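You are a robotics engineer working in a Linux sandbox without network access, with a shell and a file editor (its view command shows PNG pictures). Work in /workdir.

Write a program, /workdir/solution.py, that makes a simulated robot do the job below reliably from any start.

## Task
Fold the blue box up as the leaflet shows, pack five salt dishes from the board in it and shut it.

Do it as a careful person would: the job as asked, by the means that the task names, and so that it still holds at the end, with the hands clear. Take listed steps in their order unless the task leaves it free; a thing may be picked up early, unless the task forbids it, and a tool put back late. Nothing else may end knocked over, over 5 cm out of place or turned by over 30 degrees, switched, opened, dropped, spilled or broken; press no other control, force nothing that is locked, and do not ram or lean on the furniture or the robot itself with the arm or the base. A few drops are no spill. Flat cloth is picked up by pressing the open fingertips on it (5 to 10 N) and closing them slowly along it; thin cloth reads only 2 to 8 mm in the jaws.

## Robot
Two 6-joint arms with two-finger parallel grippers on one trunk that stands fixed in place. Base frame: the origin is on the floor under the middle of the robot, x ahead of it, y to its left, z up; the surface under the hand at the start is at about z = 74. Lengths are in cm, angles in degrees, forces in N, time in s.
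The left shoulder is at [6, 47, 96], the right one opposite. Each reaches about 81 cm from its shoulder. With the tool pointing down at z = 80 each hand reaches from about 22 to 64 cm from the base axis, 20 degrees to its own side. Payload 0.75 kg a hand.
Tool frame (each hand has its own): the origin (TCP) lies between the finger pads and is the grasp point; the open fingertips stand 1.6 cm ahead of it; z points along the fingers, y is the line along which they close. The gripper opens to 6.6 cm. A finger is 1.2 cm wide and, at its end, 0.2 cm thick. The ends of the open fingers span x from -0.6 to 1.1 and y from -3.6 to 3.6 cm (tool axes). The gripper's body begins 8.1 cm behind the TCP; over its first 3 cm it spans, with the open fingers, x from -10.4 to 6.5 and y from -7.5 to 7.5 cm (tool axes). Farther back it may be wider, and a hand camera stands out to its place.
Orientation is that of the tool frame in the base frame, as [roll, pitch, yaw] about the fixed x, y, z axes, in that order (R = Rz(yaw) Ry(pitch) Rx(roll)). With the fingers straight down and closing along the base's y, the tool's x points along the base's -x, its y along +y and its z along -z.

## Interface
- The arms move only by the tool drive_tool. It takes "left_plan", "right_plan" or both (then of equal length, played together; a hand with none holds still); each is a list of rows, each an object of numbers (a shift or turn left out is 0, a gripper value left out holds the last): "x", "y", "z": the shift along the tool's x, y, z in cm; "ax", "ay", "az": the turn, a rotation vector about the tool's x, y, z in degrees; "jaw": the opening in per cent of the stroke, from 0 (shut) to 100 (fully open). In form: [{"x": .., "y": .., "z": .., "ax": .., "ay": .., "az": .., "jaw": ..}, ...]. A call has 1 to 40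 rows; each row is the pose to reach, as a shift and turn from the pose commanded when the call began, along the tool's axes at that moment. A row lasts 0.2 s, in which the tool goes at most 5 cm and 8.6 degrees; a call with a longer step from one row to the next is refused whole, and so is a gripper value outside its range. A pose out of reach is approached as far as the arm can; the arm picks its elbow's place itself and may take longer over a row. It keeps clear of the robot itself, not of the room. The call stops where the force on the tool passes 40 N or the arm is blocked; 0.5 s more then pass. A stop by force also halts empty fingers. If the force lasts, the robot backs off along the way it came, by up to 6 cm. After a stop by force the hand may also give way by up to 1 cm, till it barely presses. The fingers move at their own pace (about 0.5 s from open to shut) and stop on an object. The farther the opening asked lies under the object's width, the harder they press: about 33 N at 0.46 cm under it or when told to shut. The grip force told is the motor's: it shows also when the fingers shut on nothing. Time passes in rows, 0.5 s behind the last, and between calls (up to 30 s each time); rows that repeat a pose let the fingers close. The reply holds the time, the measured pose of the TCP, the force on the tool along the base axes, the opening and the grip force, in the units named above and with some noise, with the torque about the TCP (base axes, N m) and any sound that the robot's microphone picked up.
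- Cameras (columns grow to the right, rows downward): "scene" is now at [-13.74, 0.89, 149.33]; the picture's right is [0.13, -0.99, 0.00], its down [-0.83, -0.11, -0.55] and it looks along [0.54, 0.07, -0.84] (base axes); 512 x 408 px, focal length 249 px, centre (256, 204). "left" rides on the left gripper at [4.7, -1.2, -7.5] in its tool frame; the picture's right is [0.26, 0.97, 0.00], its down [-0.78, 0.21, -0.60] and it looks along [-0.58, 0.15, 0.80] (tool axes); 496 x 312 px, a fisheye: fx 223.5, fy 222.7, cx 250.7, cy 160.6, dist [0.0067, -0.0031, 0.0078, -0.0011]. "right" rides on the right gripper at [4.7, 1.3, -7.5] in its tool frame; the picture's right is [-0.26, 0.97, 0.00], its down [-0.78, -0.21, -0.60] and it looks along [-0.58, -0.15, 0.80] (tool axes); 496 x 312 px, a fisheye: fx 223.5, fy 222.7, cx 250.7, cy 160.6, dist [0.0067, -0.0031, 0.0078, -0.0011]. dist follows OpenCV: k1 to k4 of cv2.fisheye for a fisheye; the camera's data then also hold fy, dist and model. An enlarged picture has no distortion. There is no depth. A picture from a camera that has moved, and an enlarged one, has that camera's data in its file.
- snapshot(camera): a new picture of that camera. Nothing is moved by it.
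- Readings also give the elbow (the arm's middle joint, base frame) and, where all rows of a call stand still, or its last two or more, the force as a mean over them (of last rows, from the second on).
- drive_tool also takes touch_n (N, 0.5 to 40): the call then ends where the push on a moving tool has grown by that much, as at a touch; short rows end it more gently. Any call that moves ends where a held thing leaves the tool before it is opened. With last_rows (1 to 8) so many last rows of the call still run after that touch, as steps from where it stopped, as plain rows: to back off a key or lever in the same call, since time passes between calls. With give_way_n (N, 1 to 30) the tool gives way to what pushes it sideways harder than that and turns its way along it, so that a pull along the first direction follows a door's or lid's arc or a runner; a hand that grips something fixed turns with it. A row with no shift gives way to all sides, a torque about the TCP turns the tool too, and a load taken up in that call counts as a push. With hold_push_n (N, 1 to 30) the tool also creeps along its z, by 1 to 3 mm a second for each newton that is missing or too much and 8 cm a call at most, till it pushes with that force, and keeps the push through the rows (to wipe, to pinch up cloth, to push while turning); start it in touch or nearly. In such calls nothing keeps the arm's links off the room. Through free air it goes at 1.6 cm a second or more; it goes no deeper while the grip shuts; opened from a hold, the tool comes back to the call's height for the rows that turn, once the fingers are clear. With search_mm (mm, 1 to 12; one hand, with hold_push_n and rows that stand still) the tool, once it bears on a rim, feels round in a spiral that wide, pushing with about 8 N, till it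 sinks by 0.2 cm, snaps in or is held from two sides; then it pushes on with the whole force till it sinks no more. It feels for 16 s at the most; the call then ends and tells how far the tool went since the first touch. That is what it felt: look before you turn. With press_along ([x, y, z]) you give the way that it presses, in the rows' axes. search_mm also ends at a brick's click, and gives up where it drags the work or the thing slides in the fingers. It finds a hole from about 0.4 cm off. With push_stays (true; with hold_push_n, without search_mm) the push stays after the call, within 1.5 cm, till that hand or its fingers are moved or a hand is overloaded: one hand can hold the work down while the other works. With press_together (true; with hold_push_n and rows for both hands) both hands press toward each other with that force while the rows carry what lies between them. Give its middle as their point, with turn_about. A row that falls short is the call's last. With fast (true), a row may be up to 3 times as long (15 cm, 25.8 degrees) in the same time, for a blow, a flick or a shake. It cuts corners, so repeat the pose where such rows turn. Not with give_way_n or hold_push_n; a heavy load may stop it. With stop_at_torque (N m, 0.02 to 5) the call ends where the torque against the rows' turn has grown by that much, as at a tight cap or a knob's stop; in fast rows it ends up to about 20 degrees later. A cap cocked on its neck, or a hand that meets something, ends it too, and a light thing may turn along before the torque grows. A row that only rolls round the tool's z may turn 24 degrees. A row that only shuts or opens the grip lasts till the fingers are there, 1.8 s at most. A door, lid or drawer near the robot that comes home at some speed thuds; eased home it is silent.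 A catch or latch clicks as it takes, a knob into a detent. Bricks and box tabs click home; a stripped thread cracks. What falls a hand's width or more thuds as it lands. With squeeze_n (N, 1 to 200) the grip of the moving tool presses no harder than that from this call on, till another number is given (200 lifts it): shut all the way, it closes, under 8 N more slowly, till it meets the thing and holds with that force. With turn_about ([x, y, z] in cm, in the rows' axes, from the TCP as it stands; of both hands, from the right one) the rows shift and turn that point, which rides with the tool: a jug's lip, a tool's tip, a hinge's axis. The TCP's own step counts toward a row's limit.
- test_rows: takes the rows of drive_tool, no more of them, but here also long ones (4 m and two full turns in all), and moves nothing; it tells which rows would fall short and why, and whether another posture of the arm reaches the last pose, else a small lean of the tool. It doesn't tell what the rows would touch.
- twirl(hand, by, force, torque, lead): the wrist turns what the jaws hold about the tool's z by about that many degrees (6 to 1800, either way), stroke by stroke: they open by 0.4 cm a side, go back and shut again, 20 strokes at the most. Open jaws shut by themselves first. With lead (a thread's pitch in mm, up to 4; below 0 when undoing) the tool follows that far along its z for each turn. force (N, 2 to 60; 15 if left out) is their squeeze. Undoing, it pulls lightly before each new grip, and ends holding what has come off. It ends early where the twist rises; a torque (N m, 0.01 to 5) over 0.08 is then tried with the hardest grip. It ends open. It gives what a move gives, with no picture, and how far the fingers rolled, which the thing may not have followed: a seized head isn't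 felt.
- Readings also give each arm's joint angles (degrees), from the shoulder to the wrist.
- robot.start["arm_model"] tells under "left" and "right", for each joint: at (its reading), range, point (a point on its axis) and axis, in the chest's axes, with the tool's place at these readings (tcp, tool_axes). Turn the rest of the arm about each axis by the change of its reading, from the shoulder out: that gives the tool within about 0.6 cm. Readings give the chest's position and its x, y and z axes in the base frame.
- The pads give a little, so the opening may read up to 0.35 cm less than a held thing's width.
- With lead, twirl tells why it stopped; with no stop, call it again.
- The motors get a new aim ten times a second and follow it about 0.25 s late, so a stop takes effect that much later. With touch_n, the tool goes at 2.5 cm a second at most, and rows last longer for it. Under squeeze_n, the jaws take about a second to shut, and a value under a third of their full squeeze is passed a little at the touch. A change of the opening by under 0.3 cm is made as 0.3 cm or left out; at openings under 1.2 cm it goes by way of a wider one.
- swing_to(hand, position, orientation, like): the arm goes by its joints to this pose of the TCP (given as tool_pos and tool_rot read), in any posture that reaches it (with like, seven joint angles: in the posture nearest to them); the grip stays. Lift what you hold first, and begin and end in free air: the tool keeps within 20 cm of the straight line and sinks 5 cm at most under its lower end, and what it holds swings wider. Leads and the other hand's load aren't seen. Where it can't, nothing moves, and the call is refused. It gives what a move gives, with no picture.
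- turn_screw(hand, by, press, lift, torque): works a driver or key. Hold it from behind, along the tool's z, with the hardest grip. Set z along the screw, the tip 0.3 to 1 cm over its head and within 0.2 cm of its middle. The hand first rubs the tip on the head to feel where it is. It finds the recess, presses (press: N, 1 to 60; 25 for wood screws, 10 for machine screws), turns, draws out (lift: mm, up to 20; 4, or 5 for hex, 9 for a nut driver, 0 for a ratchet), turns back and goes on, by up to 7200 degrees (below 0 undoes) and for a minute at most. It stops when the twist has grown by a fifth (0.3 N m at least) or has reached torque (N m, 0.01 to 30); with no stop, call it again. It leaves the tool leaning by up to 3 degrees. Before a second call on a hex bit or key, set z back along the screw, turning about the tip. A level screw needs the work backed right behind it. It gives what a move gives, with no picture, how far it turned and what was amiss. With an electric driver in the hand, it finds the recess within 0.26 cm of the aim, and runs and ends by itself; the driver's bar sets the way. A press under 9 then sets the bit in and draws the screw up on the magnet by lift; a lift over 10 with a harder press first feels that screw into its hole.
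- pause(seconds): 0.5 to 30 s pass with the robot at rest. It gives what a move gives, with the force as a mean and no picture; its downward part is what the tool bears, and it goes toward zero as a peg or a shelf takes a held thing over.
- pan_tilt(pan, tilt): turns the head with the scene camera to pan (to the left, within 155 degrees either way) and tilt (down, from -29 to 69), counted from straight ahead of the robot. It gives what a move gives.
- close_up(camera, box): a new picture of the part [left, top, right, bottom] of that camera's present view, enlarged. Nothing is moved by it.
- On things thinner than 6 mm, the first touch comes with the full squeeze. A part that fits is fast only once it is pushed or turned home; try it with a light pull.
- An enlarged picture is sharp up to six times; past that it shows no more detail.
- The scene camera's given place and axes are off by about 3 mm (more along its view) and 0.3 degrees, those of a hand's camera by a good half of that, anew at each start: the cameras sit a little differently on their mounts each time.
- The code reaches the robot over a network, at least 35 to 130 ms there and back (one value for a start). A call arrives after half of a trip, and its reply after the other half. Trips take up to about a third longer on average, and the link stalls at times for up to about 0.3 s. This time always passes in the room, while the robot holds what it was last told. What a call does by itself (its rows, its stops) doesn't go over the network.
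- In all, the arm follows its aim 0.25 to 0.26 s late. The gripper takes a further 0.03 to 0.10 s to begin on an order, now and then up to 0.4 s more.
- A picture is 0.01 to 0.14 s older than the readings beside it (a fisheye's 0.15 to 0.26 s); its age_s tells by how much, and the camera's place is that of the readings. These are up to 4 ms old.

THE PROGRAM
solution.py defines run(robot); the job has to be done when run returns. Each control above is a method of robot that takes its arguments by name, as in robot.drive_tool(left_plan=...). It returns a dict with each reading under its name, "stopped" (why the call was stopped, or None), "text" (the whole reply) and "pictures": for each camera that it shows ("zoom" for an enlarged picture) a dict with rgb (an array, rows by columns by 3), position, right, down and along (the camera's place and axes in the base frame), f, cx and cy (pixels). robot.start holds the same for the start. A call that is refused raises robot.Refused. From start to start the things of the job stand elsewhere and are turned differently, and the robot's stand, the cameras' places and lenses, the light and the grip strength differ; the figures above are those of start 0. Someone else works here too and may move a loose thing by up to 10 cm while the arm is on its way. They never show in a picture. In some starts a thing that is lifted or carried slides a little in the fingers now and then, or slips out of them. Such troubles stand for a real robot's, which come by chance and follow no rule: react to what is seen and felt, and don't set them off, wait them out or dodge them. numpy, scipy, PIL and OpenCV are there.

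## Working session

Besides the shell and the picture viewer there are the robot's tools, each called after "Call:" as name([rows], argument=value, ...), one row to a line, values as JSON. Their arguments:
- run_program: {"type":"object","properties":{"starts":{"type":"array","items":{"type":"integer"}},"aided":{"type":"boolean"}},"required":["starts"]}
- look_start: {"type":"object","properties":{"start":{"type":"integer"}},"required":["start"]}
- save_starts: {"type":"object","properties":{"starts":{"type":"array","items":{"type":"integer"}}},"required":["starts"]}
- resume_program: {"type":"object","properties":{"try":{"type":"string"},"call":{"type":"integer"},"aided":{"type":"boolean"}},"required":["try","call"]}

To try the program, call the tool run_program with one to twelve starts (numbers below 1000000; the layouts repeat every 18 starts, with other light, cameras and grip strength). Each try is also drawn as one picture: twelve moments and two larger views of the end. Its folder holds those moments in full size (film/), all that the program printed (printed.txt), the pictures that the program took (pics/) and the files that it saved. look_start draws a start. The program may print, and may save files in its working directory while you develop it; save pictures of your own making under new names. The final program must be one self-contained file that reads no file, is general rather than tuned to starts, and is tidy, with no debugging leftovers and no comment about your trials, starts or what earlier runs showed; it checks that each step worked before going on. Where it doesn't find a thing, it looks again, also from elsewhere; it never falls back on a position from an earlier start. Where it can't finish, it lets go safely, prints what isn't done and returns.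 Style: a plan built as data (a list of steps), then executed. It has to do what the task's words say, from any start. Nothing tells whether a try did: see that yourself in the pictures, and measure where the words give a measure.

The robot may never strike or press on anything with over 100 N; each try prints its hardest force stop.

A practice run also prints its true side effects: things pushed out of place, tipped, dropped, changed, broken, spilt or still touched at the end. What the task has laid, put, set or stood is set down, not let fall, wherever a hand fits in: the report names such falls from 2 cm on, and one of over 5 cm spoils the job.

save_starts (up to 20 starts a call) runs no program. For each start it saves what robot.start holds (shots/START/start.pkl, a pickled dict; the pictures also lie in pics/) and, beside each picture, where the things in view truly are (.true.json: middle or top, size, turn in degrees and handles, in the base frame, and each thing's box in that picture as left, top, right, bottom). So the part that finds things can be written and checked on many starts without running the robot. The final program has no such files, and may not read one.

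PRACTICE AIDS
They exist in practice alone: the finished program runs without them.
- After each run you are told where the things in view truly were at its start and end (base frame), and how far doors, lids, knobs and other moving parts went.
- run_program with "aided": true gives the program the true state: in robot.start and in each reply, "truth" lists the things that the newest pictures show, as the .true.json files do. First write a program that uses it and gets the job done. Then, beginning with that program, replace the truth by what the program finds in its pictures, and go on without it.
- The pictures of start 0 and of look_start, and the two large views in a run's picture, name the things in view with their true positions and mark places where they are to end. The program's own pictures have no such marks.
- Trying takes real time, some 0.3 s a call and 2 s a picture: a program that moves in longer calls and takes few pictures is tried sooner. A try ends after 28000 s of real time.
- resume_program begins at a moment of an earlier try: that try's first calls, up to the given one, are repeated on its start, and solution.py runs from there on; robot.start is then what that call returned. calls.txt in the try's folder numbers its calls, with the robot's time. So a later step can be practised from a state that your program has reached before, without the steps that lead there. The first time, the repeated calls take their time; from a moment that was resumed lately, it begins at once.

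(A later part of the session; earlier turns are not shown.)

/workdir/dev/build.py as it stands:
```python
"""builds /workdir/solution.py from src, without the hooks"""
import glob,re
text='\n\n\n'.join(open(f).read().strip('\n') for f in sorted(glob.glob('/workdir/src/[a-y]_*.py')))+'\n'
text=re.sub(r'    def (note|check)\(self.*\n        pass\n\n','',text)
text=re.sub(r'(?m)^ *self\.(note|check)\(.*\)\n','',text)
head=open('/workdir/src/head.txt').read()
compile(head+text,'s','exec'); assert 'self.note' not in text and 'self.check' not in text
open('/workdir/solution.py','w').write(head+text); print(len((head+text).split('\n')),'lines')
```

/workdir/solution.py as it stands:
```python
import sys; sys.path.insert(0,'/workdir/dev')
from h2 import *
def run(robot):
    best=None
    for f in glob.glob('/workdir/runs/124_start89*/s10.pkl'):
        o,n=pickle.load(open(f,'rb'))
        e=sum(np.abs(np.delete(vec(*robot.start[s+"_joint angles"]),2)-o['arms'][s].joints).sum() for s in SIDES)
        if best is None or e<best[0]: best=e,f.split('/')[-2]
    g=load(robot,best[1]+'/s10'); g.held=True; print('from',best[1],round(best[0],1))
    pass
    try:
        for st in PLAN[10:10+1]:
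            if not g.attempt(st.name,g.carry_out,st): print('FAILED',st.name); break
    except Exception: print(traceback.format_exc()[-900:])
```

```bash
cd /workdir; python3 dev/build.py; grep -n "DBG\|TODO\|truth\|open(\|pickle\|print(" solution.py; awk 'length>130' solution.py | wc -l; awk 'length>120' solution.py | wc -l; python3 -m pyflakes solution.py 2>&1 | head; sed -n 1,420p solution.py
```

```text
2207 lines
2189:            print(f"Could not {name}: {trouble}.")
2196:            return print("Nothing is done.")
2202:        print("Not done: " + "; ".join(undone) if undone else "The box is folded, packed and shut.")
8
42
python3.13: No module named pyflakes
"""Fold the blue box as its leaflet shows, pack the five salt dishes in it and shut it.

The flat blank is found in the scene camera's picture and serves to calibrate the cameras and the joints.
A model of the box, with an angle for each crease, is then fitted to new pictures before and after every move.
PLAN, at the end of this file, lists the steps with the angles that each must leave; a step is repeated until they show.
"""
import re
from collections import namedtuple
from contextlib import suppress
from itertools import product

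import cv2
import numpy as np
from scipy.ndimage import binary_fill_holes, map_coordinates
from scipy.optimize import least_squares
from scipy.spatial import ConvexHull, cKDTree
from scipy.spatial.distance import cdist
from scipy.spatial.transform import Rotation


class Trouble(Exception):
    """A step did not work and cannot be put right."""


# ---------------------------------------------------------------- geometry (cm, degrees)

X_AXIS, Y_AXIS, Z_AXIS = np.eye(3)


def vec(*values):
    return np.array(values, float)


def unit(v):
    return v / np.maximum(np.linalg.norm(v, axis=-1, keepdims=True), 1e-12)


def sind(a):
    return np.sin(np.radians(a))


def cosd(a):
    return np.cos(np.radians(a))


def wrap(a):
    return (a + 180.0) % 360.0 - 180.0


def rot(rotvec):
    return cv2.Rodrigues(np.radians(np.asarray(rotvec, float)))[0]


def rotvec(R):
    return Rotation.from_matrix(R).as_rotvec(degrees=True)


def rot_y(a):
    c, s = cosd(a), sind(a)
    return np.array([[c, 0, s], [0, 1, 0], [-s, 0, c]])


def rot_z(a):
    c, s = cosd(a), sind(a)
    return np.array([[c, -s, 0], [s, c, 0], [0, 0, 1]])


def frame(R=np.eye(3), p=(0, 0, 0)):
    T = np.eye(4)
    T[:3, :3], T[:3, 3] = R, p
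    return T


def shifted(T, by):
    return frame(T[:3, :3], T[:3, 3] + by)


def inverse(T):
    return frame(T[:3, :3].T, -T[:3, :3].T @ T[:3, 3])


def apply(T, points):
    return np.asarray(points, float) @ T[:3, :3].T + T[:3, 3]


def nudge(six):
    """A small shift and turn as a frame."""
    return frame(rot(six[3:]), six[:3])


def about(point, turn):
    """The frame that turns by a rotation vector about a point."""
    R = rot(turn)
    return frame(R, point - R @ point)


def blend(A, B, t):
    R = A[:3, :3] @ rot(t * rotvec(A[:3, :3].T @ B[:3, :3]))
    return frame(R, (1 - t) * A[:3, 3] + t * B[:3, 3])


def apart(A, B):
    """Distance and angle between two frames."""
    c = (np.trace(A[:3, :3].T @ B[:3, :3]) - 1) / 2
    return np.linalg.norm(A[:3, 3] - B[:3, 3]), np.degrees(np.arccos(np.clip(c, -1, 1)))


# ---------------------------------------------------------------- the arms

SIDES = ("left", "right")
SIGN = {"left": 1, "right": -1}
UPPER_ARM, FOREARM, WRIST_TO_TCP = vec(6, 0, 30), 30.0, 19.97
JOINT_LOW, JOINT_HIGH = vec(-172, -100, 6, -172, -100, -172), vec(172, 68, 172, 172, 122, 172)
TIP = frame(p=(0.25, 0, 1.6))       # midway between the fingertips, in the tool frame
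STROKE = 6.6
STICTION = vec(0.14, 1.2, 0.4, 0.12, 0.27, 0.15)        # by how much a moving joint trails its aim
STIFFNESS = vec(75, 460, 400, 135, 65, 18)              # of the joints, N cm per degree


def read_pose(reply, side):
    R = Rotation.from_euler("xyz", reply[side + "_tool_rot"], degrees=True).as_matrix()
    return frame(R, reply[side + "_tool_pos"])


def camera_frame(picture):
    axes = np.c_[picture["right"], picture["down"], picture["along"]]
    return frame(Rotation.from_matrix(axes).as_matrix(), picture["position"])


class Arm:
    """One arm: its kinematics, what it was last told, and the errors of its readings."""

    def __init__(self, side, start):
        self.side, self.spin = side, -SIGN[side]
        self.shoulder = vec(*start["arm_model"][side]["point"][1]) + np.round(start["chest position"], 1)
        self.command = read_pose(start, side)
        self.camera = inverse(self.command) @ camera_frame(start["pictures"][side])
        self.offset = np.zeros(6)       # true joint angles less the readings
        self.mount = np.zeros(6)        # true place of the hand camera on its mount
        self.bias = np.zeros(6)         # further lead that the joints need, whichever way they move
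        self.drag = np.zeros(6)         # and the part of it that changes with the way
        self.sense = np.zeros(6)        # the way each joint moved last
        self.read(start)
        self.goal = self.joints         # the readings it was last sent to
        self.push = np.zeros(3)         # the force it was last told to exert
        self.opening = self.gap         # the opening it was last told

    def read(self, reply):
        self.joints = np.delete(vec(*reply[self.side + "_joint angles"]), 2)
        finer = self.solve(read_pose(reply, self.side), self.joints)
        if finer is not None and np.abs(finer - self.joints).max() < 1.0:
            self.joints = finer
        self.gap = reply[self.side + "_finger_gap"]
        self.force = vec(*reply[self.side + "_contact_force"])

    def links(self, q):
        """Elbow, wrist and tool frame at joint angles q."""
        R = rot_z(self.spin * q[0]) @ rot_y(q[1])
        elbow = self.shoulder + R @ UPPER_ARM
        R = R @ rot_y(q[2]) @ rot_z(self.spin * q[3])
        wrist = elbow + FOREARM * R[:, 2]
        R = R @ rot_y(q[4]) @ rot_z(self.spin * q[5])
        return elbow, wrist, frame(R, wrist + WRIST_TO_TCP * R[:, 2])

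    def tool(self, q):
        return self.links(q)[2]

    def solve(self, T, near=None):
        """Joint angles for a tool frame, or None where it is out of reach."""
        w = T[:3, 3] - WRIST_TO_TCP * T[:3, 2] - self.shoulder
        a, b, d = np.linalg.norm(UPPER_ARM), FOREARM, np.linalg.norm(w)
        if not abs(a - b) < d < a + b:
            return None
        heading, crank = np.degrees(np.arctan2(w[1], w[0])), np.degrees(np.arctan2(UPPER_ARM[0], UPPER_ARM[2]))
        lift = np.degrees(np.arctan2(np.hypot(w[0], w[1]), w[2]) - np.arccos((a * a + d * d - b * b) / (2 * a * d))) - crank
        bend = 180 - np.degrees(np.arccos((a * a + b * b - d * d) / (2 * a * b))) + crank
        M = (rot_z(heading) @ rot_y(lift + bend)).T @ T[:3, :3]
        roll, pitch, twist = np.degrees([np.arctan2(M[1, 2], M[0, 2]), np.arccos(np.clip(M[2, 2], -1, 1)),
                                         np.arctan2(M[2, 1], -M[2, 0])])
        if near is not None and abs(wrap(self.spin * roll - near[3])) > 90:
            roll, pitch, twist = roll + 180, -pitch, twist + 180
        return vec(self.spin * heading, lift, bend, wrap(self.spin * roll), pitch, wrap(self.spin * twist))

    def tip(self, q=None):
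        """The true frame of the fingertips."""
        return self.tool((self.joints if q is None else q) + self.offset) @ TIP

    def joints_for(self, tip, near=None):
        """The readings at which the fingertips truly are in this frame."""
        q = self.solve(tip @ inverse(TIP), near)
        return None if q is None else q - self.offset

    def eye(self, q):
        """The true frame of the hand camera at the readings q."""
        return self.tool(q + self.offset) @ self.camera @ nudge(self.mount)

    def limbs(self, q):
        """Points along the forearm."""
        elbow, wrist, _ = self.links(q)
        return np.linspace(wrist, elbow, 9)

    def ease(self, q):
        """How far the arm is from its limits and its singular postures; 0 at the limit, 1 or more when at ease."""
        span = np.linalg.norm(self.links(q)[1] - self.shoulder)
        return min((59 - span) / 2, (span - 18) / 4, (q[4] - 10) / 6, (q - JOINT_LOW).min() / 4,
                   (JOINT_HIGH - q).min() / 4)

    def resign(self):
        """Take the present posture as the one that was asked for."""
        self.command, self.sense = self.tool(self.joints), np.zeros(6)

    def give(self, q, force):
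        """By how much the aims must lead for the fingertips to push with this force."""
        if not np.any(force):
            return np.zeros(6)
        slope = np.array([self.tip(q + d)[:3, 3] - self.tip(q - d)[:3, 3] for d in 0.5 * np.eye(6)])
        return np.degrees(slope @ force) / STIFFNESS

    def lead(self, q):
        """By how much the aims must lead against friction and sag; the shoulder's share grows with the reach."""
        reach = np.linalg.norm((self.links(q)[1] - self.shoulder)[:2]) - 45
        shoulder = (0.019 * self.sense[1] - 0.027) * reach - 0.35
        return self.sense * (STICTION + self.drag) + self.bias + vec(0, shoulder, 0, 0, 0, 0)

    def aims(self, path, forces):
        """Motor aims along a path of readings."""
        aims, turned = [], self.joints
        for q, force in zip(path, forces):
            step = q - turned
            moves = (step * self.sense > 0) | (np.abs(step) > 0.08)
            self.sense = np.where(moves, np.sign(step), self.sense)
            turned = np.where(moves, q, turned)
            aims.append(q + self.lead(q) + self.give(q, force))
        self.goal = path[-1]
        return aims

    def learn(self, before, joints):
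        """Take up what is left between goal and reading, in the given joints."""
        left = np.clip(self.goal - self.joints, -1.0, 1.0)
        telling = (np.abs(self.joints - before) > 0.1) | (left * self.sense > 0)
        left = left * telling * joints
        self.bias += 0.5 * left
        self.drag = np.clip(self.drag + 0.2 * left * self.sense, -0.5 * STICTION, 0.5 * STICTION)


def hand(heading, lean=0.0, bank=0.0):
    """Fingers down, the hand camera looking toward `heading`; the fingertips lead that way by `lean`
    and to its left by `bank`."""
    return rot_z(heading) @ rot_y(-lean) @ rot((bank, 0, 0)) @ np.diag([-1.0, 1, -1])


# ---------------------------------------------------------------- the box
# Box axes: x from the front wall to the lid, y to the left, z up; the origin is on the table under the floor's middle.

CARD = 0.27
HALF_X, HALF_Y, WALL = 6.14, 13.15, 3.95
EAR_X, FRONT_EAR_END, BACK_EAR_END = 5.85, 10.78, 10.45
SIDE_TOP, TOP_END, INNER_END, TAB_END = 17.0, 10.7, 14.37, 14.67
LID_END, LID_Y, TUCK_END, WING_END = 21.25, 12.72, 24.35, 15.75
BEND_X = HALF_X + WALL


def mirrored(half):
    return half + [(x, -y) for x, y in reversed(half)]


def make_panels():
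    """name: (parent, point on the crease, axis of the fold, outline on the flat blank)"""
    panels = {
        "floor": (None, (0, 0), (0, 1), mirrored([(-HALF_X, HALF_Y), (HALF_X, HALF_Y)])),
        "front": ("floor", (-HALF_X, 0), (0, 1), mirrored([(-BEND_X, HALF_Y), (-HALF_X, HALF_Y)])),
        "top": ("front", (-BEND_X, 0), (0, 1), mirrored([(-TOP_END, 12.8), (-BEND_X, 12.8)])),
        "inner": ("top", (-TOP_END, 0), (0, 1), mirrored([(-INNER_END, 5.45), (-TAB_END, 5.6), (-TAB_END, 8.8),
                                                          (-INNER_END, 8.95), (-INNER_END, 12.5), (-TOP_END, 12.8)])),
        "back": ("floor", (HALF_X, 0), (0, -1), mirrored([(HALF_X, HALF_Y), (BEND_X, HALF_Y)])),
        "lid": ("back", (BEND_X, 0), (0, -1), mirrored([(BEND_X, LID_Y), (LID_END, LID_Y)])),
        "tuck": ("lid", (LID_END, 0), (0, -1), mirrored([(LID_END, 12.15), (TUCK_END, 11.0)])),
    }
    for side, s in SIGN.items():
        for name, parent, point, axis, outline in (
                ("side", "floor", (0, HALF_Y), (s, 0),
                 [(-EAR_X, HALF_Y), (-EAR_X, SIDE_TOP), (EAR_X, SIDE_TOP), (EAR_X, HALF_Y)]),
                ("front ear", side + " side", (-EAR_X, 15), (0, 1),
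                 [(-EAR_X, 13.45), (-FRONT_EAR_END, 13.45), (-FRONT_EAR_END, 15.8), (-8.95, 16.8), (-EAR_X, 16.8)]),
                ("back ear", side + " side", (EAR_X, 15), (0, -1),
                 [(EAR_X, 16.8), (8.5, 16.8), (BACK_EAR_END, 15.8), (BACK_EAR_END, 13.45), (EAR_X, 13.45)]),
                ("wing", "lid", (15, LID_Y), (s, 0),
                 [(10.65, LID_Y), (10.75, 13.3), (11.2, 13.95), (12.2, 14.8), (13.95, WING_END), (19.45, WING_END),
                  (20.6, LID_Y)])):
            panels[side + " " + name] = (parent, (point[0], s * point[1]), axis, [(x, s * y) for x, y in outline][::s])
    return panels


PANELS = make_panels()
CREASES = list(PANELS)[1:]
GRID = 20


def panel_masks():
    masks = np.zeros((len(PANELS), 44 * GRID, 38 * GRID), np.uint8)
    for mask, (_, _, _, outline) in zip(masks, PANELS.values()):
        corners = (np.array(outline) + (17, 19)) * GRID - 0.5
        cv2.fillPoly(mask, [np.round(corners[:, ::-1] * 16).astype(np.int32)], 1, shift=4)
    return masks.astype(bool)


PANEL_MASKS = panel_masks()


def on_panel(name, points):
    """Which of these points of the flat blank lie within a panel's outline."""
    mask = PANEL_MASKS[list(PANELS).index(name)]
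    cell = np.floor(np.clip((points[:, :2] + (17, 19)) * GRID, 0, np.array(mask.shape) - 1)).astype(int)
    return mask[cell[:, 0], cell[:, 1]]


def panel_points(name):
    """Points along a panel's outline and across its face."""
    corners = np.c_[PANELS[name][3], np.full(len(PANELS[name][3]), CARD / 2)]
    rim = [np.linspace(a, b, int(np.linalg.norm(b - a) / 0.7) + 1, endpoint=False)
           for a, b in zip(corners, np.roll(corners, -1, 0))]
    grid = np.array(list(product(np.arange(-15, 25, 1.3), np.arange(-16.9, 17, 1.3), [CARD / 2])))
    return np.concatenate(rim + [grid[on_panel(name, grid)]])


PANEL_POINTS = {name: panel_points(name) for name in PANELS}


class Box:
    """Where the box lies and how far each crease is folded."""

    def __init__(self, pose, angles=None):
        self.pose = pose
        self.angles = dict(angles or dict.fromkeys(CREASES, 0.0))

    def folded(self, angles):
        return Box(self.pose, {**self.angles, **angles})

    def frames(self):
        """For each panel, the frame that takes it from the flat blank to the room."""
        frames = {"floor": self.pose}
        for name in CREASES:
            parent, point, axis, _ = PANELS[name]
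            frames[name] = frames[parent] @ about(vec(*point, CARD / 2), self.angles[name] * vec(*axis, 0))
        return frames

    def stack(self):
        return np.array(list(self.frames().values()))

    def at(self, *point):
        return apply(self.pose, point)

    def hand(self, heading, lean=0.0, bank=0.0):
        return self.pose[:3, :3] @ hand(heading, lean, bank)

    def tipped(self, name, angle):
        """The box turned about one of the floor's creases, with that panel left lying on the table."""
        _, point, axis, _ = PANELS[name]
        turn = about(vec(*point, CARD / 2), -angle * vec(*axis, 0))
        return Box(self.pose @ turn, {**self.angles, name: angle})

    def points(self, skip=()):
        """Points of all panels, and which of them belong to the panels in `skip`."""
        frames = self.frames()
        return (np.concatenate([apply(frames[name], p) for name, p in PANEL_POINTS.items()]),
                np.concatenate([np.full(len(p), name in skip) for name, p in PANEL_POINTS.items()]))


# ---------------------------------------------------------------- the hand's shape, in the fingertips' frame

def finger_section(depth, count):
    """Points across the finger on the +y side, its inner face at y = 0."""
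    return [(x, y, -depth) for x in np.linspace(-0.5 - 0.37 * depth, 0.5 + 0.21 * depth, count)
            for y in (0.096 * depth, 0.15 + 0.42 * depth)]


def block(x0, x1, y0, y1, z0, z1, spacing=1.4):
    """Points on the faces of a block."""
    low, high = vec(x0, y0, z0), vec(x1, y1, z1)
    axes = [np.linspace(a, b, int(np.ceil((b - a) / spacing)) + 1) for a, b in zip(low, high)]
    points = np.stack(np.meshgrid(*axes), -1).reshape(-1, 3)
    return points[((points == low) | (points == high)).any(1)]


def planes(points):
    return np.unique(ConvexHull(points).equations.round(6), axis=0)


def outside(solid, points):
    """How far the points are at least from a convex solid; negative inside it."""
    return (points @ solid[:, :3].T + solid[:, 3]).max(1)


FINGER = np.concatenate([finger_section(depth, 7) for depth in np.arange(0, 7, 0.12)])
FINGER_COARSE = np.concatenate([finger_section(depth, 3) for depth in np.linspace(0, 8.8, 9)])
BODY_PARTS = [block(-4, 2.6, -7.5, 7.5, -11.4, -8.8), block(2.6, 6.2, -2.8, 2.8, -11, -8.6),
              block(-11.6, -2.5, -2.2, 2.2, -15.3, -11), block(-2.8, 2.8, -3.2, 3.2, -22, -11.4, 2.0)]
BODY = np.concatenate(BODY_PARTS)
FINGER_SOLID, BODY_SOLIDS = planes(FINGER_COARSE), [planes(part) for part in BODY_PARTS]
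LINK_RADIUS = 3.2


def finger(which, gap, points=FINGER):
    return (points + vec(0, gap / 2, 0)) * vec(1, which, 1)


def hand_points(gap):
    return np.r_[finger(1, gap, FINGER_COARSE), finger(-1, gap, FINGER_COARSE), BODY]


def hand_distance(pose, gap, points):
    """How far each point is from the fingers and from the rest of a hand."""
    local = apply(inverse(pose), points)
    body = np.min([outside(solid, local) for solid in BODY_SOLIDS], 0)
    local[:, 1] = np.abs(local[:, 1]) - gap / 2
    return outside(FINGER_SOLID, local), body


def touching(box, name, spot, R, which, gap, face=-1):
    """The frame of the fingertips at which one finger, its tip over a spot of a panel, just touches the panel's
```

```bash
cd /workdir; cat src/d_vision* src/d_with_track* src/f_survey*
```

```text
# ---------------------------------------------------------------- pictures

TABLE_TINT = vec(1.0, 0.896, 0.698)     # red, green and blue of the table where grey is neutral


def blueness(colour):
    return (colour[..., 2] - colour[..., 0]) / (colour[..., 2] + colour[..., 0] + 12)


class View:
    """A picture, its colour cast taken out, with its camera's true frame (columns: right, down, along)."""

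    def __init__(self, picture, pose):
        self.pose, self.rgb = pose, picture["rgb"]
        self.focal = vec(picture["f"], picture.get("fy", picture["f"]))
        self.centre = vec(picture["cx"], picture["cy"])
        self.dist = picture["dist"] if picture.get("model") == "fisheye" else None
        table = self.table_colour()
        self.colour = np.float32(self.rgb * TABLE_TINT * 190 / table)
        self.blue, self.hue = self.colour[..., 2] - self.colour[..., 0], blueness(self.colour)
        bright = self.colour.max(2) > 70
        self.card, self.ground = (self.hue > 0.15) & bright, (self.hue < -0.09) & bright

    def table_colour(self):
        pixels = self.project(np.array(list(product(np.arange(26, 66), np.arange(-50, 40), [74]))))
        colours = self.rgb[tuple(pixels[self.holds(pixels)].astype(int).T[::-1])].astype(float)
        hue, light = blueness(colours), colours.max(1)
        warm = (hue > -0.33) & (hue < -0.1) & (light > 110) & (light < 252)
        if warm.sum() < 15:
            return vec(190, 162, 124)
        return np.median(colours[warm & (hue <= np.percentile(hue[warm], 70))], 0)

    def project(self, points, pose=None):
        local = apply(inverse(self.pose if pose is None else pose), points)
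        if self.dist is None:
            return self.centre + self.focal * local[..., :2] / np.maximum(local[..., 2:], 1e-3)
        r = np.maximum(np.linalg.norm(local[..., :2], axis=-1, keepdims=True), 1e-9)
        t = np.arctan2(r, local[..., 2:])
        bent = t * (1 + sum(k * t ** (2 * i + 2) for i, k in enumerate(self.dist)))
        return self.centre + self.focal * local[..., :2] * bent / r

    def rays(self, pixels):
        m = (np.asarray(pixels, float) - self.centre) / self.focal
        if self.dist is None:
            local = np.concatenate([m, np.ones_like(m[..., :1])], -1)
        else:
            bent = t = np.maximum(np.linalg.norm(m, axis=-1, keepdims=True), 1e-9)
            for _ in range(4):
                t = bent / (1 + sum(k * t ** (2 * i + 2) for i, k in enumerate(self.dist)))
            local = np.concatenate([m / bent * np.sin(t), np.cos(t)], -1)
        return unit(local @ self.pose[:3, :3].T)

    def on_level(self, pixels, z):
        rays, eye = self.rays(pixels), self.pose[:3, 3]
        return eye + rays * (z - eye[2]) / np.minimum(rays[..., 2:], -1e-3)

    def holds(self, pixels, margin=3):
        size = vec(*self.rgb.shape[1::-1])
        ok = np.all((pixels > margin) & (pixels < size - margin), axis=-1)
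        if self.dist is not None:
            ok &= np.linalg.norm((pixels - self.centre) / self.focal, axis=-1) < 1.05
        return ok

    @staticmethod
    def sample(layer, pixels):
        return map_coordinates(layer, [pixels[..., 1] - 0.5, pixels[..., 0] - 0.5], order=1, mode="nearest")


def outline_samples(spacing=0.4):
    """Points along every panel's outline on the flat blank: panel, point, direction of the edge, way out."""
    rows = []
    for k, (_, _, _, outline) in enumerate(PANELS.values()):
        corners = np.array(outline, float)
        for a, b in zip(corners, np.roll(corners, -1, 0)):
            length, along = np.linalg.norm(b - a), unit(b - a)
            out = vec(-along[1], along[0])
            if cv2.pointPolygonTest(corners.astype(np.float32), tuple((a + b) / 2 + 0.02 * out), False) > 0:
                out = -out
            if length > 0.7:
                count = int(length / spacing)
                for t in 0.2 + (length - 0.4) * (np.arange(count) + 0.5) / count:
                    rows.append([k, *(a + t * along), CARD / 2, *along, 0, *out, 0])
    rows = np.array(rows)
    return rows[:, 0].astype(int), rows[:, 1:4], rows[:, 4:7], rows[:, 7:10]


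EDGE_PANEL, EDGE_POINT, EDGE_ALONG, EDGE_OUT = outline_samples()


def cast(frames, eye, rays):
    """How far each ray runs to each panel; infinite where it misses."""
    depth = np.full((len(frames), len(rays)), np.inf)
    for k, T in enumerate(frames):
        origin, way = apply(inverse(T), eye), rays @ T[:3, :3]
        for level in (0.0, CARD):
            t = (level - origin[2]) / np.where(np.abs(way[:, 2]) < 1e-9, 1e-9, way[:, 2])
            cell = np.floor(np.clip((origin[:2] + t[:, None] * way[:, :2] + (17, 19)) * GRID, 0,
                                    np.array(PANEL_MASKS.shape[1:]) - 1)).astype(int)
            hit = (t > 0) & PANEL_MASKS[k, cell[:, 0], cell[:, 1]]
            depth[k] = np.where(hit, np.minimum(depth[k], t), depth[k])
    return depth


def place(frames, panel, points):
    return np.einsum("nij,nj->ni", frames[panel, :3, :3], points) + frames[panel, :3, 3]


def visible_edges(box, view):
    """The box's edge points that the view shows: panel, point on the blank, pixel, the way out in the picture,
    and the panel seen behind (-1 for none)."""
    frames, eye = box.stack(), view.pose[:3, 3]
    turn = frames[EDGE_PANEL, :3, :3]
    to_eye = np.einsum("nji,nj->ni", turn, eye - place(frames, EDGE_PANEL, EDGE_POINT))
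    face = np.sign(to_eye[:, 2])
    points = EDGE_POINT + np.outer(np.where((to_eye * EDGE_OUT).sum(1) > 0, -face, face), Z_AXIS) * CARD / 2
    world = place(frames, EDGE_PANEL, points)
    pixels = view.project(world)
    along = unit(view.project(place(frames, EDGE_PANEL, points + 0.02 * EDGE_ALONG)) - pixels)
    normal = np.c_[-along[:, 1], along[:, 0]]
    inward = view.project(place(frames, EDGE_PANEL, EDGE_POINT - 0.3 * EDGE_OUT)) - pixels
    normal *= -np.sign((inward * normal).sum(1))[:, None]
    keep = np.flatnonzero(view.holds(pixels) & ((world - eye) @ view.pose[:3, 2] > 1))
    panel, points, pixels, normal = EDGE_PANEL[keep], points[keep], pixels[keep], normal[keep]
    distance = np.linalg.norm(world[keep] - eye, axis=1)
    depth = cast(frames, eye, view.rays(np.r_[pixels - normal, pixels + 2.5 * normal]))
    before, behind = depth[:, :len(keep)], depth[:, len(keep):]
    before[panel, np.arange(len(keep))] = np.inf
    seen = (before.min(0) > distance - 0.35) & (behind.min(0) > distance - 0.6)
    behind = np.where(np.isinf(behind.min(0)), -1, behind.argmin(0))
    return panel[seen], points[seen], pixels[seen], normal[seen], behind[seen]


def match_outline(box, view, reach):
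    """Where the box's outline against the background lies in the picture, within `reach` pixels of the model's."""
    panel, points, pixels, normal, behind = visible_edges(box, view)
    free = behind < 0
    panel, points, pixels, normal = panel[free], points[free], pixels[free], normal[free]
    steps = np.arange(-reach, reach + 0.1, 0.5)
    line = pixels[:, None] + normal[:, None] * steps[None, :, None]
    n = normal[:, None]
    drop = view.sample(view.blue, line - n) - view.sample(view.blue, line + n)
    drop *= (view.sample(view.hue, line - 2.5 * n) > 0.13) & (view.sample(view.hue, line + 2.5 * n) < -0.04)
    drop *= view.holds(line)
    best = (drop * (1 - 0.3 * np.abs(steps) / reach)).argmax(1)
    peak = drop[np.arange(len(best)), best]
    weight = np.clip(drop - 0.6 * peak[:, None], 0, None) * (np.abs(steps - steps[best][:, None]) < 2.5)
    shift = (weight * steps).sum(1) / np.maximum(weight.sum(1), 1e-9)
    found = peak > 22
    return panel[found], points[found], (pixels + normal * shift[:, None])[found], normal[found]


def misfit(box, view, match, pose=None):
    panel, points, target, normal = match
    world = place(box.stack(), panel, points)
    return ((view.project(world, pose) - target) * normal).sum(1)


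def locate_camera(box, view, reaches=(30, 20, 12, 7, 4, 3)):
    """Correct the view's frame so that the box's outline fits. Returns the matched edge points."""
    for reach in reaches:
        match = match_outline(box, view, reach)
        if len(match[0]) < 30:
            return None
        fit = least_squares(lambda x: np.r_[misfit(box, view, match, view.pose @ nudge(x)), 0.2 * x],
                            np.zeros(6), loss="soft_l1", f_scale=0.3 + reach / 10, max_nfev=15)
        view.pose = view.pose @ nudge(fit.x)
    good = np.abs(misfit(box, view, match)) < 0.8
    return tuple(m[good] for m in match) if good.sum() >= 60 and good.mean() > 0.7 else None


CELL, MAP_CORNER = 0.5, vec(0, -75)
MAP = np.stack(np.meshgrid(np.arange(0, 95, CELL), np.arange(-75, 55, CELL), indexing="ij"), -1)


def top_view(view, layer, z):
    """A layer of a picture laid out on the map of the level z, zero where the picture ends."""
    pixels = view.project(np.dstack([MAP, np.full(MAP.shape[:2], z)]))
    return (view.sample(layer.astype(np.float32), pixels) * view.holds(pixels)).astype(np.float32)


def match_shape(evidence, inside, yaws, rim, allowed=1.0):
    """Where a shape covers the most evidence and the band around it the least: the mean evidence, and its frame."""
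    u, v = np.meshgrid(*[np.arange(-30, 30, CELL)] * 2, indexing="ij")
    padded, best = np.pad(evidence, len(u) // 2), (-np.inf, None)
    for yaw in yaws:
        shape = inside(cosd(yaw) * u + sind(yaw) * v, cosd(yaw) * v - sind(yaw) * u).astype(np.float32)
        band = cv2.dilate(shape, np.ones((2 * rim + 1,) * 2)) - shape
        template = shape / shape.sum() - band / max(band.sum(), 1)
        score = cv2.matchTemplate(padded, template, cv2.TM_CCORR)[:-1, :-1] * allowed
        cell = np.unravel_index(score.argmax(), score.shape)
        if score[cell] > best[0]:
            best = score[cell], frame(rot_z(yaw), (*MAP[cell], 0))
    return best


def find_blank(view, table):
    """The flat blank, roughly."""
    def blank(x, y):
        return np.any([on_panel(name, np.c_[x.ravel(), y.ravel()]) for name in PANELS], 0).reshape(x.shape)

    score, pose = match_shape(top_view(view, view.card * 1.0 - view.ground, table + CARD), blank, range(-90, 90, 2), 3)
    return Box(shifted(pose, table * Z_AXIS)) if score > 0.7 else None


DISH_COUNT, DISH_RADIUS, DISH_HEIGHT = 5, 2.05, 2.4
BOARD_SIZE, LEAFLET_WIDTH, LEAFLET_SLOPE = vec(16, 25, 1.2), 42.0, 0.25
DISH_POINTS = np.array([(DISH_RADIUS * cosd(a), DISH_RADIUS * sind(a), z) for a in range(0, 360, 20) for z in (1.2, DISH_HEIGHT)])
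BOARD_POINTS = block(-BOARD_SIZE[0] / 2, BOARD_SIZE[0] / 2, -BOARD_SIZE[1] / 2, BOARD_SIZE[1] / 2, 0, 0, 0.9)
LEAFLET_POINTS = np.array([(LEAFLET_SLOPE * z, y * LEAFLET_WIDTH, z) for y in np.linspace(-0.5, 0.5, 30) for z in range(0, 40, 2)])
LEAFLET_OUTLINE = np.array([(LEAFLET_SLOPE * z, y * LEAFLET_WIDTH, z) for y, z in np.concatenate(
    [np.linspace(a, b, 8) for a, b in zip(*[np.roll([(-0.5, 0), (0.5, 0), (0.5, 30), (-0.5, 30)], k, 0) for k in (1, 0)])])])


def disc(radius):
    return cv2.getStructuringElement(cv2.MORPH_ELLIPSE, (2 * radius + 1,) * 2)


def find_dishes(view, level):
    """The middles of the dishes' undersides, taking all to stand on this level: the widest discs in the green,
    to which its pale highlights are counted."""
    red, green, blue = np.moveaxis(np.log(view.colour + 4), 2, 0)
    pale, cell = (green - red > -0.02) & (blue - green < 0.07) & (green > 3.6), 0.125
    deep = pale & (green - red > 0.06) & (2 * green - red - blue > 0.17)
    grid = np.stack(np.meshgrid(np.arange(10, 80, cell), np.arange(-50, 55, cell), indexing="ij"), -1)
    pixels = view.project(np.dstack([grid, np.full(grid.shape[:2], level + 0.72 * DISH_HEIGHT)]))
    pale, deep = [np.uint8((view.sample(np.float32(mask), pixels) > 0.5) & view.holds(pixels, 0)) for mask in (pale, deep)]
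    green = cv2.morphologyEx(pale & cv2.dilate(deep, disc(12)), cv2.MORPH_CLOSE, disc(3))
    green = binary_fill_holes(green)
    depth = cv2.GaussianBlur(cv2.distanceTransform(green.astype(np.uint8), cv2.DIST_L2, 5), (0, 0), 3) * cell
    dishes = []
    while depth.max() > 0.55 * DISH_RADIUS:
        near = np.linalg.norm(grid - grid[np.unravel_index(depth.argmax(), depth.shape)], axis=2)
        top = (near < 1.0) * np.clip(depth - 0.8 * depth.max(), 0, None)
        if deep[near < DISH_RADIUS].mean() > 0.2:
            dishes.append(vec(*np.tensordot(top, grid) / top.sum(), level))
        depth[near < 1.6 * DISH_RADIUS] = 0
    return dishes


def find_clutter(view, table):
    """Points of what lies about and is far redder than the table."""
    red = top_view(view, (view.hue < -0.36) & (view.colour[..., 0] > 120), table) > 0.5
    cells = MAP[cv2.morphologyEx(np.uint8(red), cv2.MORPH_OPEN, disc(2)) > 0][::3]
    return np.c_[cells, np.full(len(cells), table + 3.0)]


def find_board(view, table, around):
    """The frame of the board's top: the oblong near a point across whose outline the picture gets lighter."""
    light = cv2.GaussianBlur(np.log(view.colour[..., 1] + 10), (0, 0), 1.0)
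    slope = np.array(np.gradient(top_view(view, light, table + BOARD_SIZE[2] / 2)))
    slope /= np.hypot(*slope) + 0.08
    outflow = np.gradient(slope[0], axis=0) + np.gradient(slope[1], axis=1)
    _, pose = match_shape(outflow, lambda x, y: (abs(x) < BOARD_SIZE[0] / 2 + 0.1) & (abs(y) < BOARD_SIZE[1] / 2 + 0.3),
                          np.arange(0, 180, 1.5), 0, np.linalg.norm(MAP - around[:2], axis=2) < 11)
    return shifted(pose, (table + BOARD_SIZE[2]) * Z_AXIS)


def find_leaflet(view, box):
    """The frame of the leaflet's lower edge: where the table's colour ends and a white and blue sheet begins."""
    table = box.pose[2, 3]
    hue, light = top_view(view, view.hue, table), top_view(view, view.colour.min(2), table)
    points = np.c_[MAP.reshape(-1, 2), np.full(hue.size, table)]
    blank = cKDTree(box.points()[0]).query(points)[0].reshape(hue.shape) < 1.2
    sheet = np.clip((hue + 0.11) / 0.04, -1, 1)
    sheet[blank | ((sheet > 0) & (hue < 0.13) & (light < 150))] = 0
    _, pose = match_shape(sheet, lambda x, y: (x > 0) & (x < 4) & (abs(y) < LEAFLET_WIDTH / 2), range(-40, 40, 2), 5,
                          (MAP[..., 0] > 45) & (MAP[..., 0] < 80) & (np.abs(MAP[..., 1] + 10) < 28))
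    return shifted(pose, table * Z_AXIS)


def calibrate(box, arms, scene_error, shots):
    """Fit the blank's place, the arms' joint offsets and the cameras' mounts to pictures of the flat blank.
    A shot is (side or None for the scene camera, readings or the given camera frame, view, match)."""
    def unpack(x):
        for k, side in enumerate(SIDES):
            arms[side].offset, arms[side].mount = x[10 + 12 * k:16 + 12 * k], x[16 + 12 * k:22 + 12 * k]
        return Box(box.pose @ frame(rot_z(x[3]), x[:3])), x[4:10]

    weights = []
    for _, _, view, match in shots:
        slope = np.array([misfit(box, view, match, view.pose @ nudge(d)) - misfit(box, view, match)
                          for d in 0.01 * np.eye(6)]) / 0.01
        spread = np.linalg.inv(slope @ slope.T + 1e-3 * np.eye(6)) * 0.7 ** 2
< truncated lines 284-335 >
...x. Grey, the colour of the robot, tells nothing."""

    def __init__(self, view, middle, leaflet):
        self.view, self.eye, self.weight = view, view.pose[:3, 3], 1.0 if view.dist is None else 0.4
        scale = min(view.focal[0] / np.linalg.norm(middle - self.eye), 16.0)
        hue, light = [cv2.GaussianBlur(layer, (0, 0), 0.7) for layer in (view.hue, view.colour.max(2))]
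        card = cv2.morphologyEx(np.clip((hue - 0.11) / 0.1, 0, 1), cv2.MORPH_CLOSE, disc(3))
        printed = cv2.fillPoly(np.zeros(hue.shape, np.float32), [np.int32(view.project(leaflet))], 1)
        plain = np.maximum(np.clip((-0.07 - hue) / 0.05, 0, 1) * np.clip((light - 65) / 30, 0, 1), printed * (light > 170))
        self.area = np.float32(card * (1 - printed) - plain * (1 - card)) / scale ** 2
        self.within = cv2.erode(card, disc(2)) * (1 - printed)
        smooth = cv2.GaussianBlur(np.log(view.colour + 20), (0, 0), 0.6)
        down, right = [slope * self.within[..., None] for slope in np.gradient(smooth, axis=(0, 1))]
        self.grain = cv2.GaussianBlur(np.dstack([(a * b).mean(2) for a, b in ((down, down), (right, right), (down, right))]),
                                      (0, 0), 1.2)

    def covered(self, frames, eyes):
        """The card that the panels cover less the table that they cover, in square cm."""
        corners = place(frames, FACE_PANEL, FACE_POINT + np.outer(eyes[FACE_PANEL, 2] > 0, CARD * Z_AXIS))
        mask = np.zeros(self.area.shape, np.uint8)
        for outline in np.split(np.int32(16 * np.clip(self.view.project(corners), -3e3, 3e3) - 8), FACE_STARTS):
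            cv2.fillPoly(mask, [outline], 1, shift=4)
        return cv2.mean(self.area, mask)[0] * cv2.countNonZero(mask)

    def edges(self, frames, eyes):
        """How well the panels' unhidden edges agree with the lines within the card."""
        points = place(frames, RIM_PANEL, RIM_POINT)
        pixels = self.view.project(points)
        keep = np.flatnonzero(self.view.holds(pixels))
        keep = keep[self.within[pixels[keep, 1].astype(int), pixels[keep, 0].astype(int)] > 0.5]
        sights = (points[keep] - self.eye) @ frames[:, :3, :3]
        share = (CARD / 2 - eyes[:, 2:]) / np.where(sights[..., 2] == 0, 1e-9, sights[..., 2])
        cell = np.clip((eyes[:, None, :2] + share[..., None] * sights[..., :2] + (17, 19)) * GRID, 0,
                       np.array(PANEL_MASKS.shape[1:]) - 1).astype(int)
        before = (share > 0) & ((1 - share) * np.linalg.norm(sights[0], axis=1) > 0.4)
        keep = keep[~(before & PANEL_MASKS[np.arange(len(frames))[:, None], cell[..., 0], cell[..., 1]]).any(0)]
        if not len(keep):
            return 0.0
        ahead = place(frames, RIM_PANEL[keep], RIM_POINT[keep] + 0.1 * RIM_ALONG[keep])
        u, v = unit(self.view.project(ahead) - pixels[keep]).T
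        grain = cv2.remap(self.grain, np.float32(pixels[keep] - 0.5)[None], None, cv2.INTER_LINEAR)[0]
        across = np.sqrt(np.maximum(grain[:, 0] * u * u + grain[:, 1] * v * v - 2 * grain[:, 2] * u * v, 0))
        return (across / (across + 0.08) - np.where(RIM_CREASE[keep], 0.15, 0.3)).sum()

    def score(self, frames, edges=0.5):
        eyes = np.einsum("kji,kj->ki", frames[:, :3, :3], self.eye - frames[:, :3, 3])
        return self.weight * (self.covered(frames, eyes) + edges * self.edges(frames, eyes))

    def misfit(self, box):
        """The area in which the picture and the box's outline disagree."""
        return np.maximum(self.area, 0).sum() - self.score(box.stack(), 0) / self.weight


CREASE_RANGES = {"side": (-5, 115), "ear": (-70, 115), "front": (-5, 100), "top": (-10, 110), "inner": (-10, 115),
                 "back": (-5, 100), "lid": (-10, 105), "wing": (-20, 115), "tuck": (-25, 115)}
CHAINS = (("front", "top"), ("top", "inner"), ("back", "lid"), ("lid", "tuck"))


def follow_box(box, evidence, expect, locked, far):
    """The place and shape of the box that fit the evidence best. Creases keep their angles, or take the expected
    ones, unless the pictures speak against it. A state is the shift in x and y, the turn, and the angles."""
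    old, new = [vec(0, 0, 0, *[each.angles[name] for name in CREASES]) for each in (box, box.folded(expect))]
    loose = np.array([bool(expect)] * 3 + [name in expect for name in CREASES])
    low, high = np.array([(-15, 15), (-15, 15), (-60, 60)] + [CREASE_RANGES[name.split()[-1]] for name in CREASES]).T
    ways = np.diag([1, 1, 4] + [10] * len(CREASES))
    turns = {name: way for name, way in zip(CREASES, ways[3:]) if name not in locked}
    placing, folding, worked = ways[:3], list(turns.values()), [way for name, way in turns.items() if name in expect]
    pairs = [turns[a] - share * turns[b] for a, b in CHAINS if a in turns for share in (1, 2)]

    def shape(x):
        return Box(box.pose @ frame(rot_z(x[2]), (*x[:2], 0)), zip(CREASES, x[3:]))

    def rated(x):
        frames, change = shape(x).stack(), np.minimum(np.abs(x - new), np.abs(x - old)) / ways.diagonal()
        doubt = np.where(loose, 0.25 * np.log1p((change / 1.2) ** 2), 0.8 * np.log1p((change / 0.3) ** 2))
        return sum(each.score(frames) for each in evidence) - doubt.sum(), tuple(x)

    def attempt(best, moves):
        return max([best] + [rated(x) for x in best[1] + moves if np.all((x >= low) & (x <= high))])

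    def scan(best, ways, reach, step):
        for way in ways:
            best = attempt(best, np.outer(np.arange(-reach, reach + step / 2, step), way))
        return best

    def climb(best, ways, sizes):
        for size in sizes:
            was = -np.inf
            while best[0] > was + 0.05:
                was = best[0]
                for way in ways:
                    best = attempt(best, np.outer((-size, size), way))
        return best

    best = max(rated(new), rated(old))
    if far:
        best = attempt(best, np.array(list(product(*[np.arange(-12, 13, 3)] * 2, (-6, -3, 0, 3, 6)))) @ placing)
    starts = {best, climb(best, placing, (2.4, 0.8, 0.3))}
    best = max(climb(scan(start, worked, 15, 0.35), [*folding, *placing], (0.3,)) for start in starts)
    if expect or far:
        best = scan(climb(best, [*worked, *placing], (0.15,)), [*folding, *pairs], 10 if far else 3.6, 0.4)
        best = scan(climb(best, [*pairs, *folding], (0.15,)), worked, 15, 0.35)
    best = climb(climb(best, [*ways, *pairs], (0.15,)), [*placing, *worked], (0.06,))
    return shape(vec(*best[1]))
# ---------------------------------------------------------------- finding the things

# Postures from which a hand camera looks at the flat blank: place from its middle, heading, lean and bank.
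VIEWPOINTS = {
    "right": [((0, 0, 14), 0, 0, 0), ((2, -6, 11), 60, 25, 0), ((2, -8, 9), 100, 30, 0), ((3, 0, 9), 130, 0, 0),
              ((0, 5, 9), -50, 0, 0), ((0, 0, 9), 20, 0, -25), ((2, -10, 9), 20, 10, 30)],
    "left": [((0, 16, 14), -60, 20, 0), ((0, 12, 10), -100, 25, 15), ((0, 12, 10), -20, 20, -25),
             ((0, 14, 10), -130, 10, 25), ((0, 8, 9), -65, 35, 0)],
}


# Where the box is best for some steps (x, y, yaw), how readily each is given up, and the room needed around it.
Place = namedtuple("Place", "pose leeway margin")
BOARD_LIMIT = 2.0       # the folding needs the table up to this y


class Surveyor(Bench):
    """Finds the things, and a free place for the box."""

    def scene_shot(self):
        view = self.zoom(self.box.points()[0])
        given = view.pose @ inverse(nudge(self.scene_error))
        return None, given, view, locate_camera(self.box, view, (16, 10, 6, 4, 3))

    def hand_shots(self, side):
        """Pictures of the blank from those viewpoints that the arm has room for, drawn toward its shoulder."""
        arm, middle = self.arms[side], self.box.pose[:3, 3]
        homeward = unit((arm.shoulder - middle) * (1, 1, 0))
        for place, *posture in VIEWPOINTS[side]:
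            ways = [Way(frame(hand(*posture), middle + place + back * homeward), STROKE) for back in range(0, 19, 3)]
            way = next((way for way in ways if self.room(side, [way]) >= ROOMY), None)
            if way:
                self.travel(side, way)
                view = self.hand_view(side)
                match = locate_camera(self.box, view)
                if match:
                    yield side, arm.joints, view, match
        self.park(side)

    def find_blank_and_calibrate(self):
        """Find the flat blank, and from pictures of it the errors of the cameras' places and the joints' readings."""
        self.park_both()
        for _ in range(4):
            self.box = find_blank(self.overview(), self.table)
            if self.box is None:
                self.scene = self.scene_view(self.robot.pan_tilt(pan=-10, tilt=54)["pictures"]["scene"])
                continue
            first = self.scene_shot()
            shots = [shot for side in SIDES for shot in self.hand_shots(side)]
            last = self.scene_shot()
            seen = [[shot[0] for shot in shots].count(side) for side in SIDES]
            if not first[3] or not last[3] or min(seen) < 3:
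                continue
            corners = self.box.points()[0][::20]
            if np.abs(last[2].project(corners) - last[2].project(corners, first[2].pose)).max() > 3:
                continue
            self.box, misfits = calibrate(self.box, self.arms, self.scene_error, shots + [last])
            self.table = self.box.pose[2, 3]
            self.note("calibrated", seen, misfits, self.box.pose[:3, 3], self.scene_error)
            if np.median(misfits) < 3:
                self.overview()
                return
        raise Trouble("the flat blank was not found")

    def survey(self):
        """Find the leaflet, the dishes, their board and whatever else lies about."""
        self.leaflet = find_leaflet(self.zoom(block(40, 80, -52, 28, self.table, self.table, 50), 0), self.box)
        self.clutter = find_clutter(self.overview(), self.table)
        for y in (14, 34, -6):
            view = self.zoom(block(24, 68, y - 22, y + 22, self.table, self.table, 50), 0)
            self.loose = find_dishes(view, self.table + BOARD_SIZE[2])
            if len(self.loose) >= DISH_COUNT:
                self.board = self.board_home = find_board(view, self.table, np.median(self.loose, 0))
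                return self.take_stock()
        raise Trouble("the dishes were not found")

    # -------------------------------------------- moving the board

    def board_normal(self):
        """That one of the board's axes which points most to the left."""
        return max((s * self.board[:3, k] for s in (1, -1) for k in (0, 1)), key=lambda axis: axis[1])

    def board_travel(self, way, wished, margin):
        """As much of a wished length as the board can go that way and keep off the other things."""
        others = cKDTree(np.r_[self.clutter, apply(self.leaflet, LEAFLET_POINTS)[::20], self.box.points()[0]][:, :2])
        lengths = np.arange(0, np.clip(wished, 0.1, 9.0), 0.25)
        rooms = [others.query(apply(shifted(self.board, length * way), BOARD_POINTS)[:, :2])[0].min() for length in lengths]
        return lengths[np.cumprod([room >= min(margin, rooms[0]) for room in rooms]).sum() - 1]

    def board_aside(self):
        """The shift that takes the board out of the way of the folding."""
        way = self.board_normal()
        return way * self.board_travel(way, (BOARD_LIMIT - apply(self.board, BOARD_POINTS)[:, 1].min()) / way[1], 2.0)

    def board_back(self):
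        """The shift that takes the board back to where it lay, or near there if the box has come in between."""
        way = -self.board_normal()
        off = (self.board_home - self.board)[:3, 3] @ way
        return way * max(self.board_travel(way, off, 0.7), off - 2.5)

    def push_board(self, side, purpose):
        """Slide the board, with the sides of two fingertips against its edge."""
        self.park_both()
        self.count_dishes()
        shift, before = getattr(self, purpose)(), self.board
        if np.linalg.norm(shift) < 0.5:
            return
        along, across = unit(shift), np.cross(Z_AXIS, unit(shift))
        half = np.abs(along @ before[:3, :2]) @ BOARD_SIZE[:2] / 2
        self.take_stock(board=False)

        def pushing(share, turn, aside, lean):
            R = hand(np.degrees(np.arctan2(along[1], along[0])) + turn, lean * cosd(turn))

            def way(length):
                point = before[:3, 3] + (length - half - 0.55) * along + aside * across
                return Way(frame(R, (*point[:2], self.table + 0.5 + 0.5 * sind(lean))), STROKE, box=self.box)

            end = share * np.linalg.norm(shift)
            return Stroke([self.above(way(-1.2)), way(-1.2)], [way(0.0), way(end / 2), way(end)],
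                          [way(end - 1.5), self.above(way(end - 1.5))], ("floor", "left side", "left front ear", "left back ear", "left wing"))

        stroke = pushing(*self.choose(side, pushing, product((1, 0.75, 0.5), (0, 180), (0, 1.5, -1.5), (15, 25, 35, 42)), enough=0.5))
        self.take_stock()
        self.travel(side, stroke.enter[0])
        self.go(side, stroke.enter, speed=6, settle=1)
        self.go(side, stroke.work, speed=2.5, mode=LOADED)
        self.go(side, stroke.leave, speed=6)
        self.park(side)
        self.board = shifted(before, 0.8 * shift)
        self.count_dishes()

    # -------------------------------------------- moving the box

    def way_to(self, place, turning):
        """Poses that take the box past the other things to the free place nearest to a wished one."""
        rim = apply(inverse(self.box.pose), self.box.points()[0])[::2]
        board = cKDTree(np.concatenate([apply(self.board, BOARD_POINTS)] + [dish + DISH_POINTS for dish in self.loose])[:, :2])

        def room(pose):
            points = apply(pose, rim)
            x, y, z = apply(inverse(self.leaflet), points).T
            return min(board.query(points[:, :2])[0].min() - place.margin,
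                       np.maximum(LEAFLET_SLOPE * z - x, np.abs(y) - LEAFLET_WIDTH / 2).min() - 0.7,
                       points[rim[:, 2] > 3, 0].min(initial=np.inf) - PLATE_EDGE - 0.5)

        start, least = self.box.pose, min(room(self.box.pose), 0.0) - 0.3
        turns = range(-20, 21, 4) if turning else [rotvec(start[:3, :3])[2] - place.pose[2]]
        offsets = np.array(list(product(np.arange(-6, 6.1, 0.5), np.arange(-16, 5.1, 0.5), turns)))
        for x, y, yaw in offsets[np.argsort(((offsets / place.leeway) ** 2).sum(1))] + place.pose:
            goal = frame(rot_z(yaw), (x, y, self.table))
            if room(goal) < 0:
                continue
            for detour in (0, 2, 4, 7, 10):
                poses = [shifted(blend(start, goal, t), -detour * min(1, 4 * t, 4 - 4 * t) * Y_AXIS)
                         for t in np.linspace(0, 1, 13)]
                if all(room(pose) > least for pose in poses[1:]):
                    return poses
        return [start]
```

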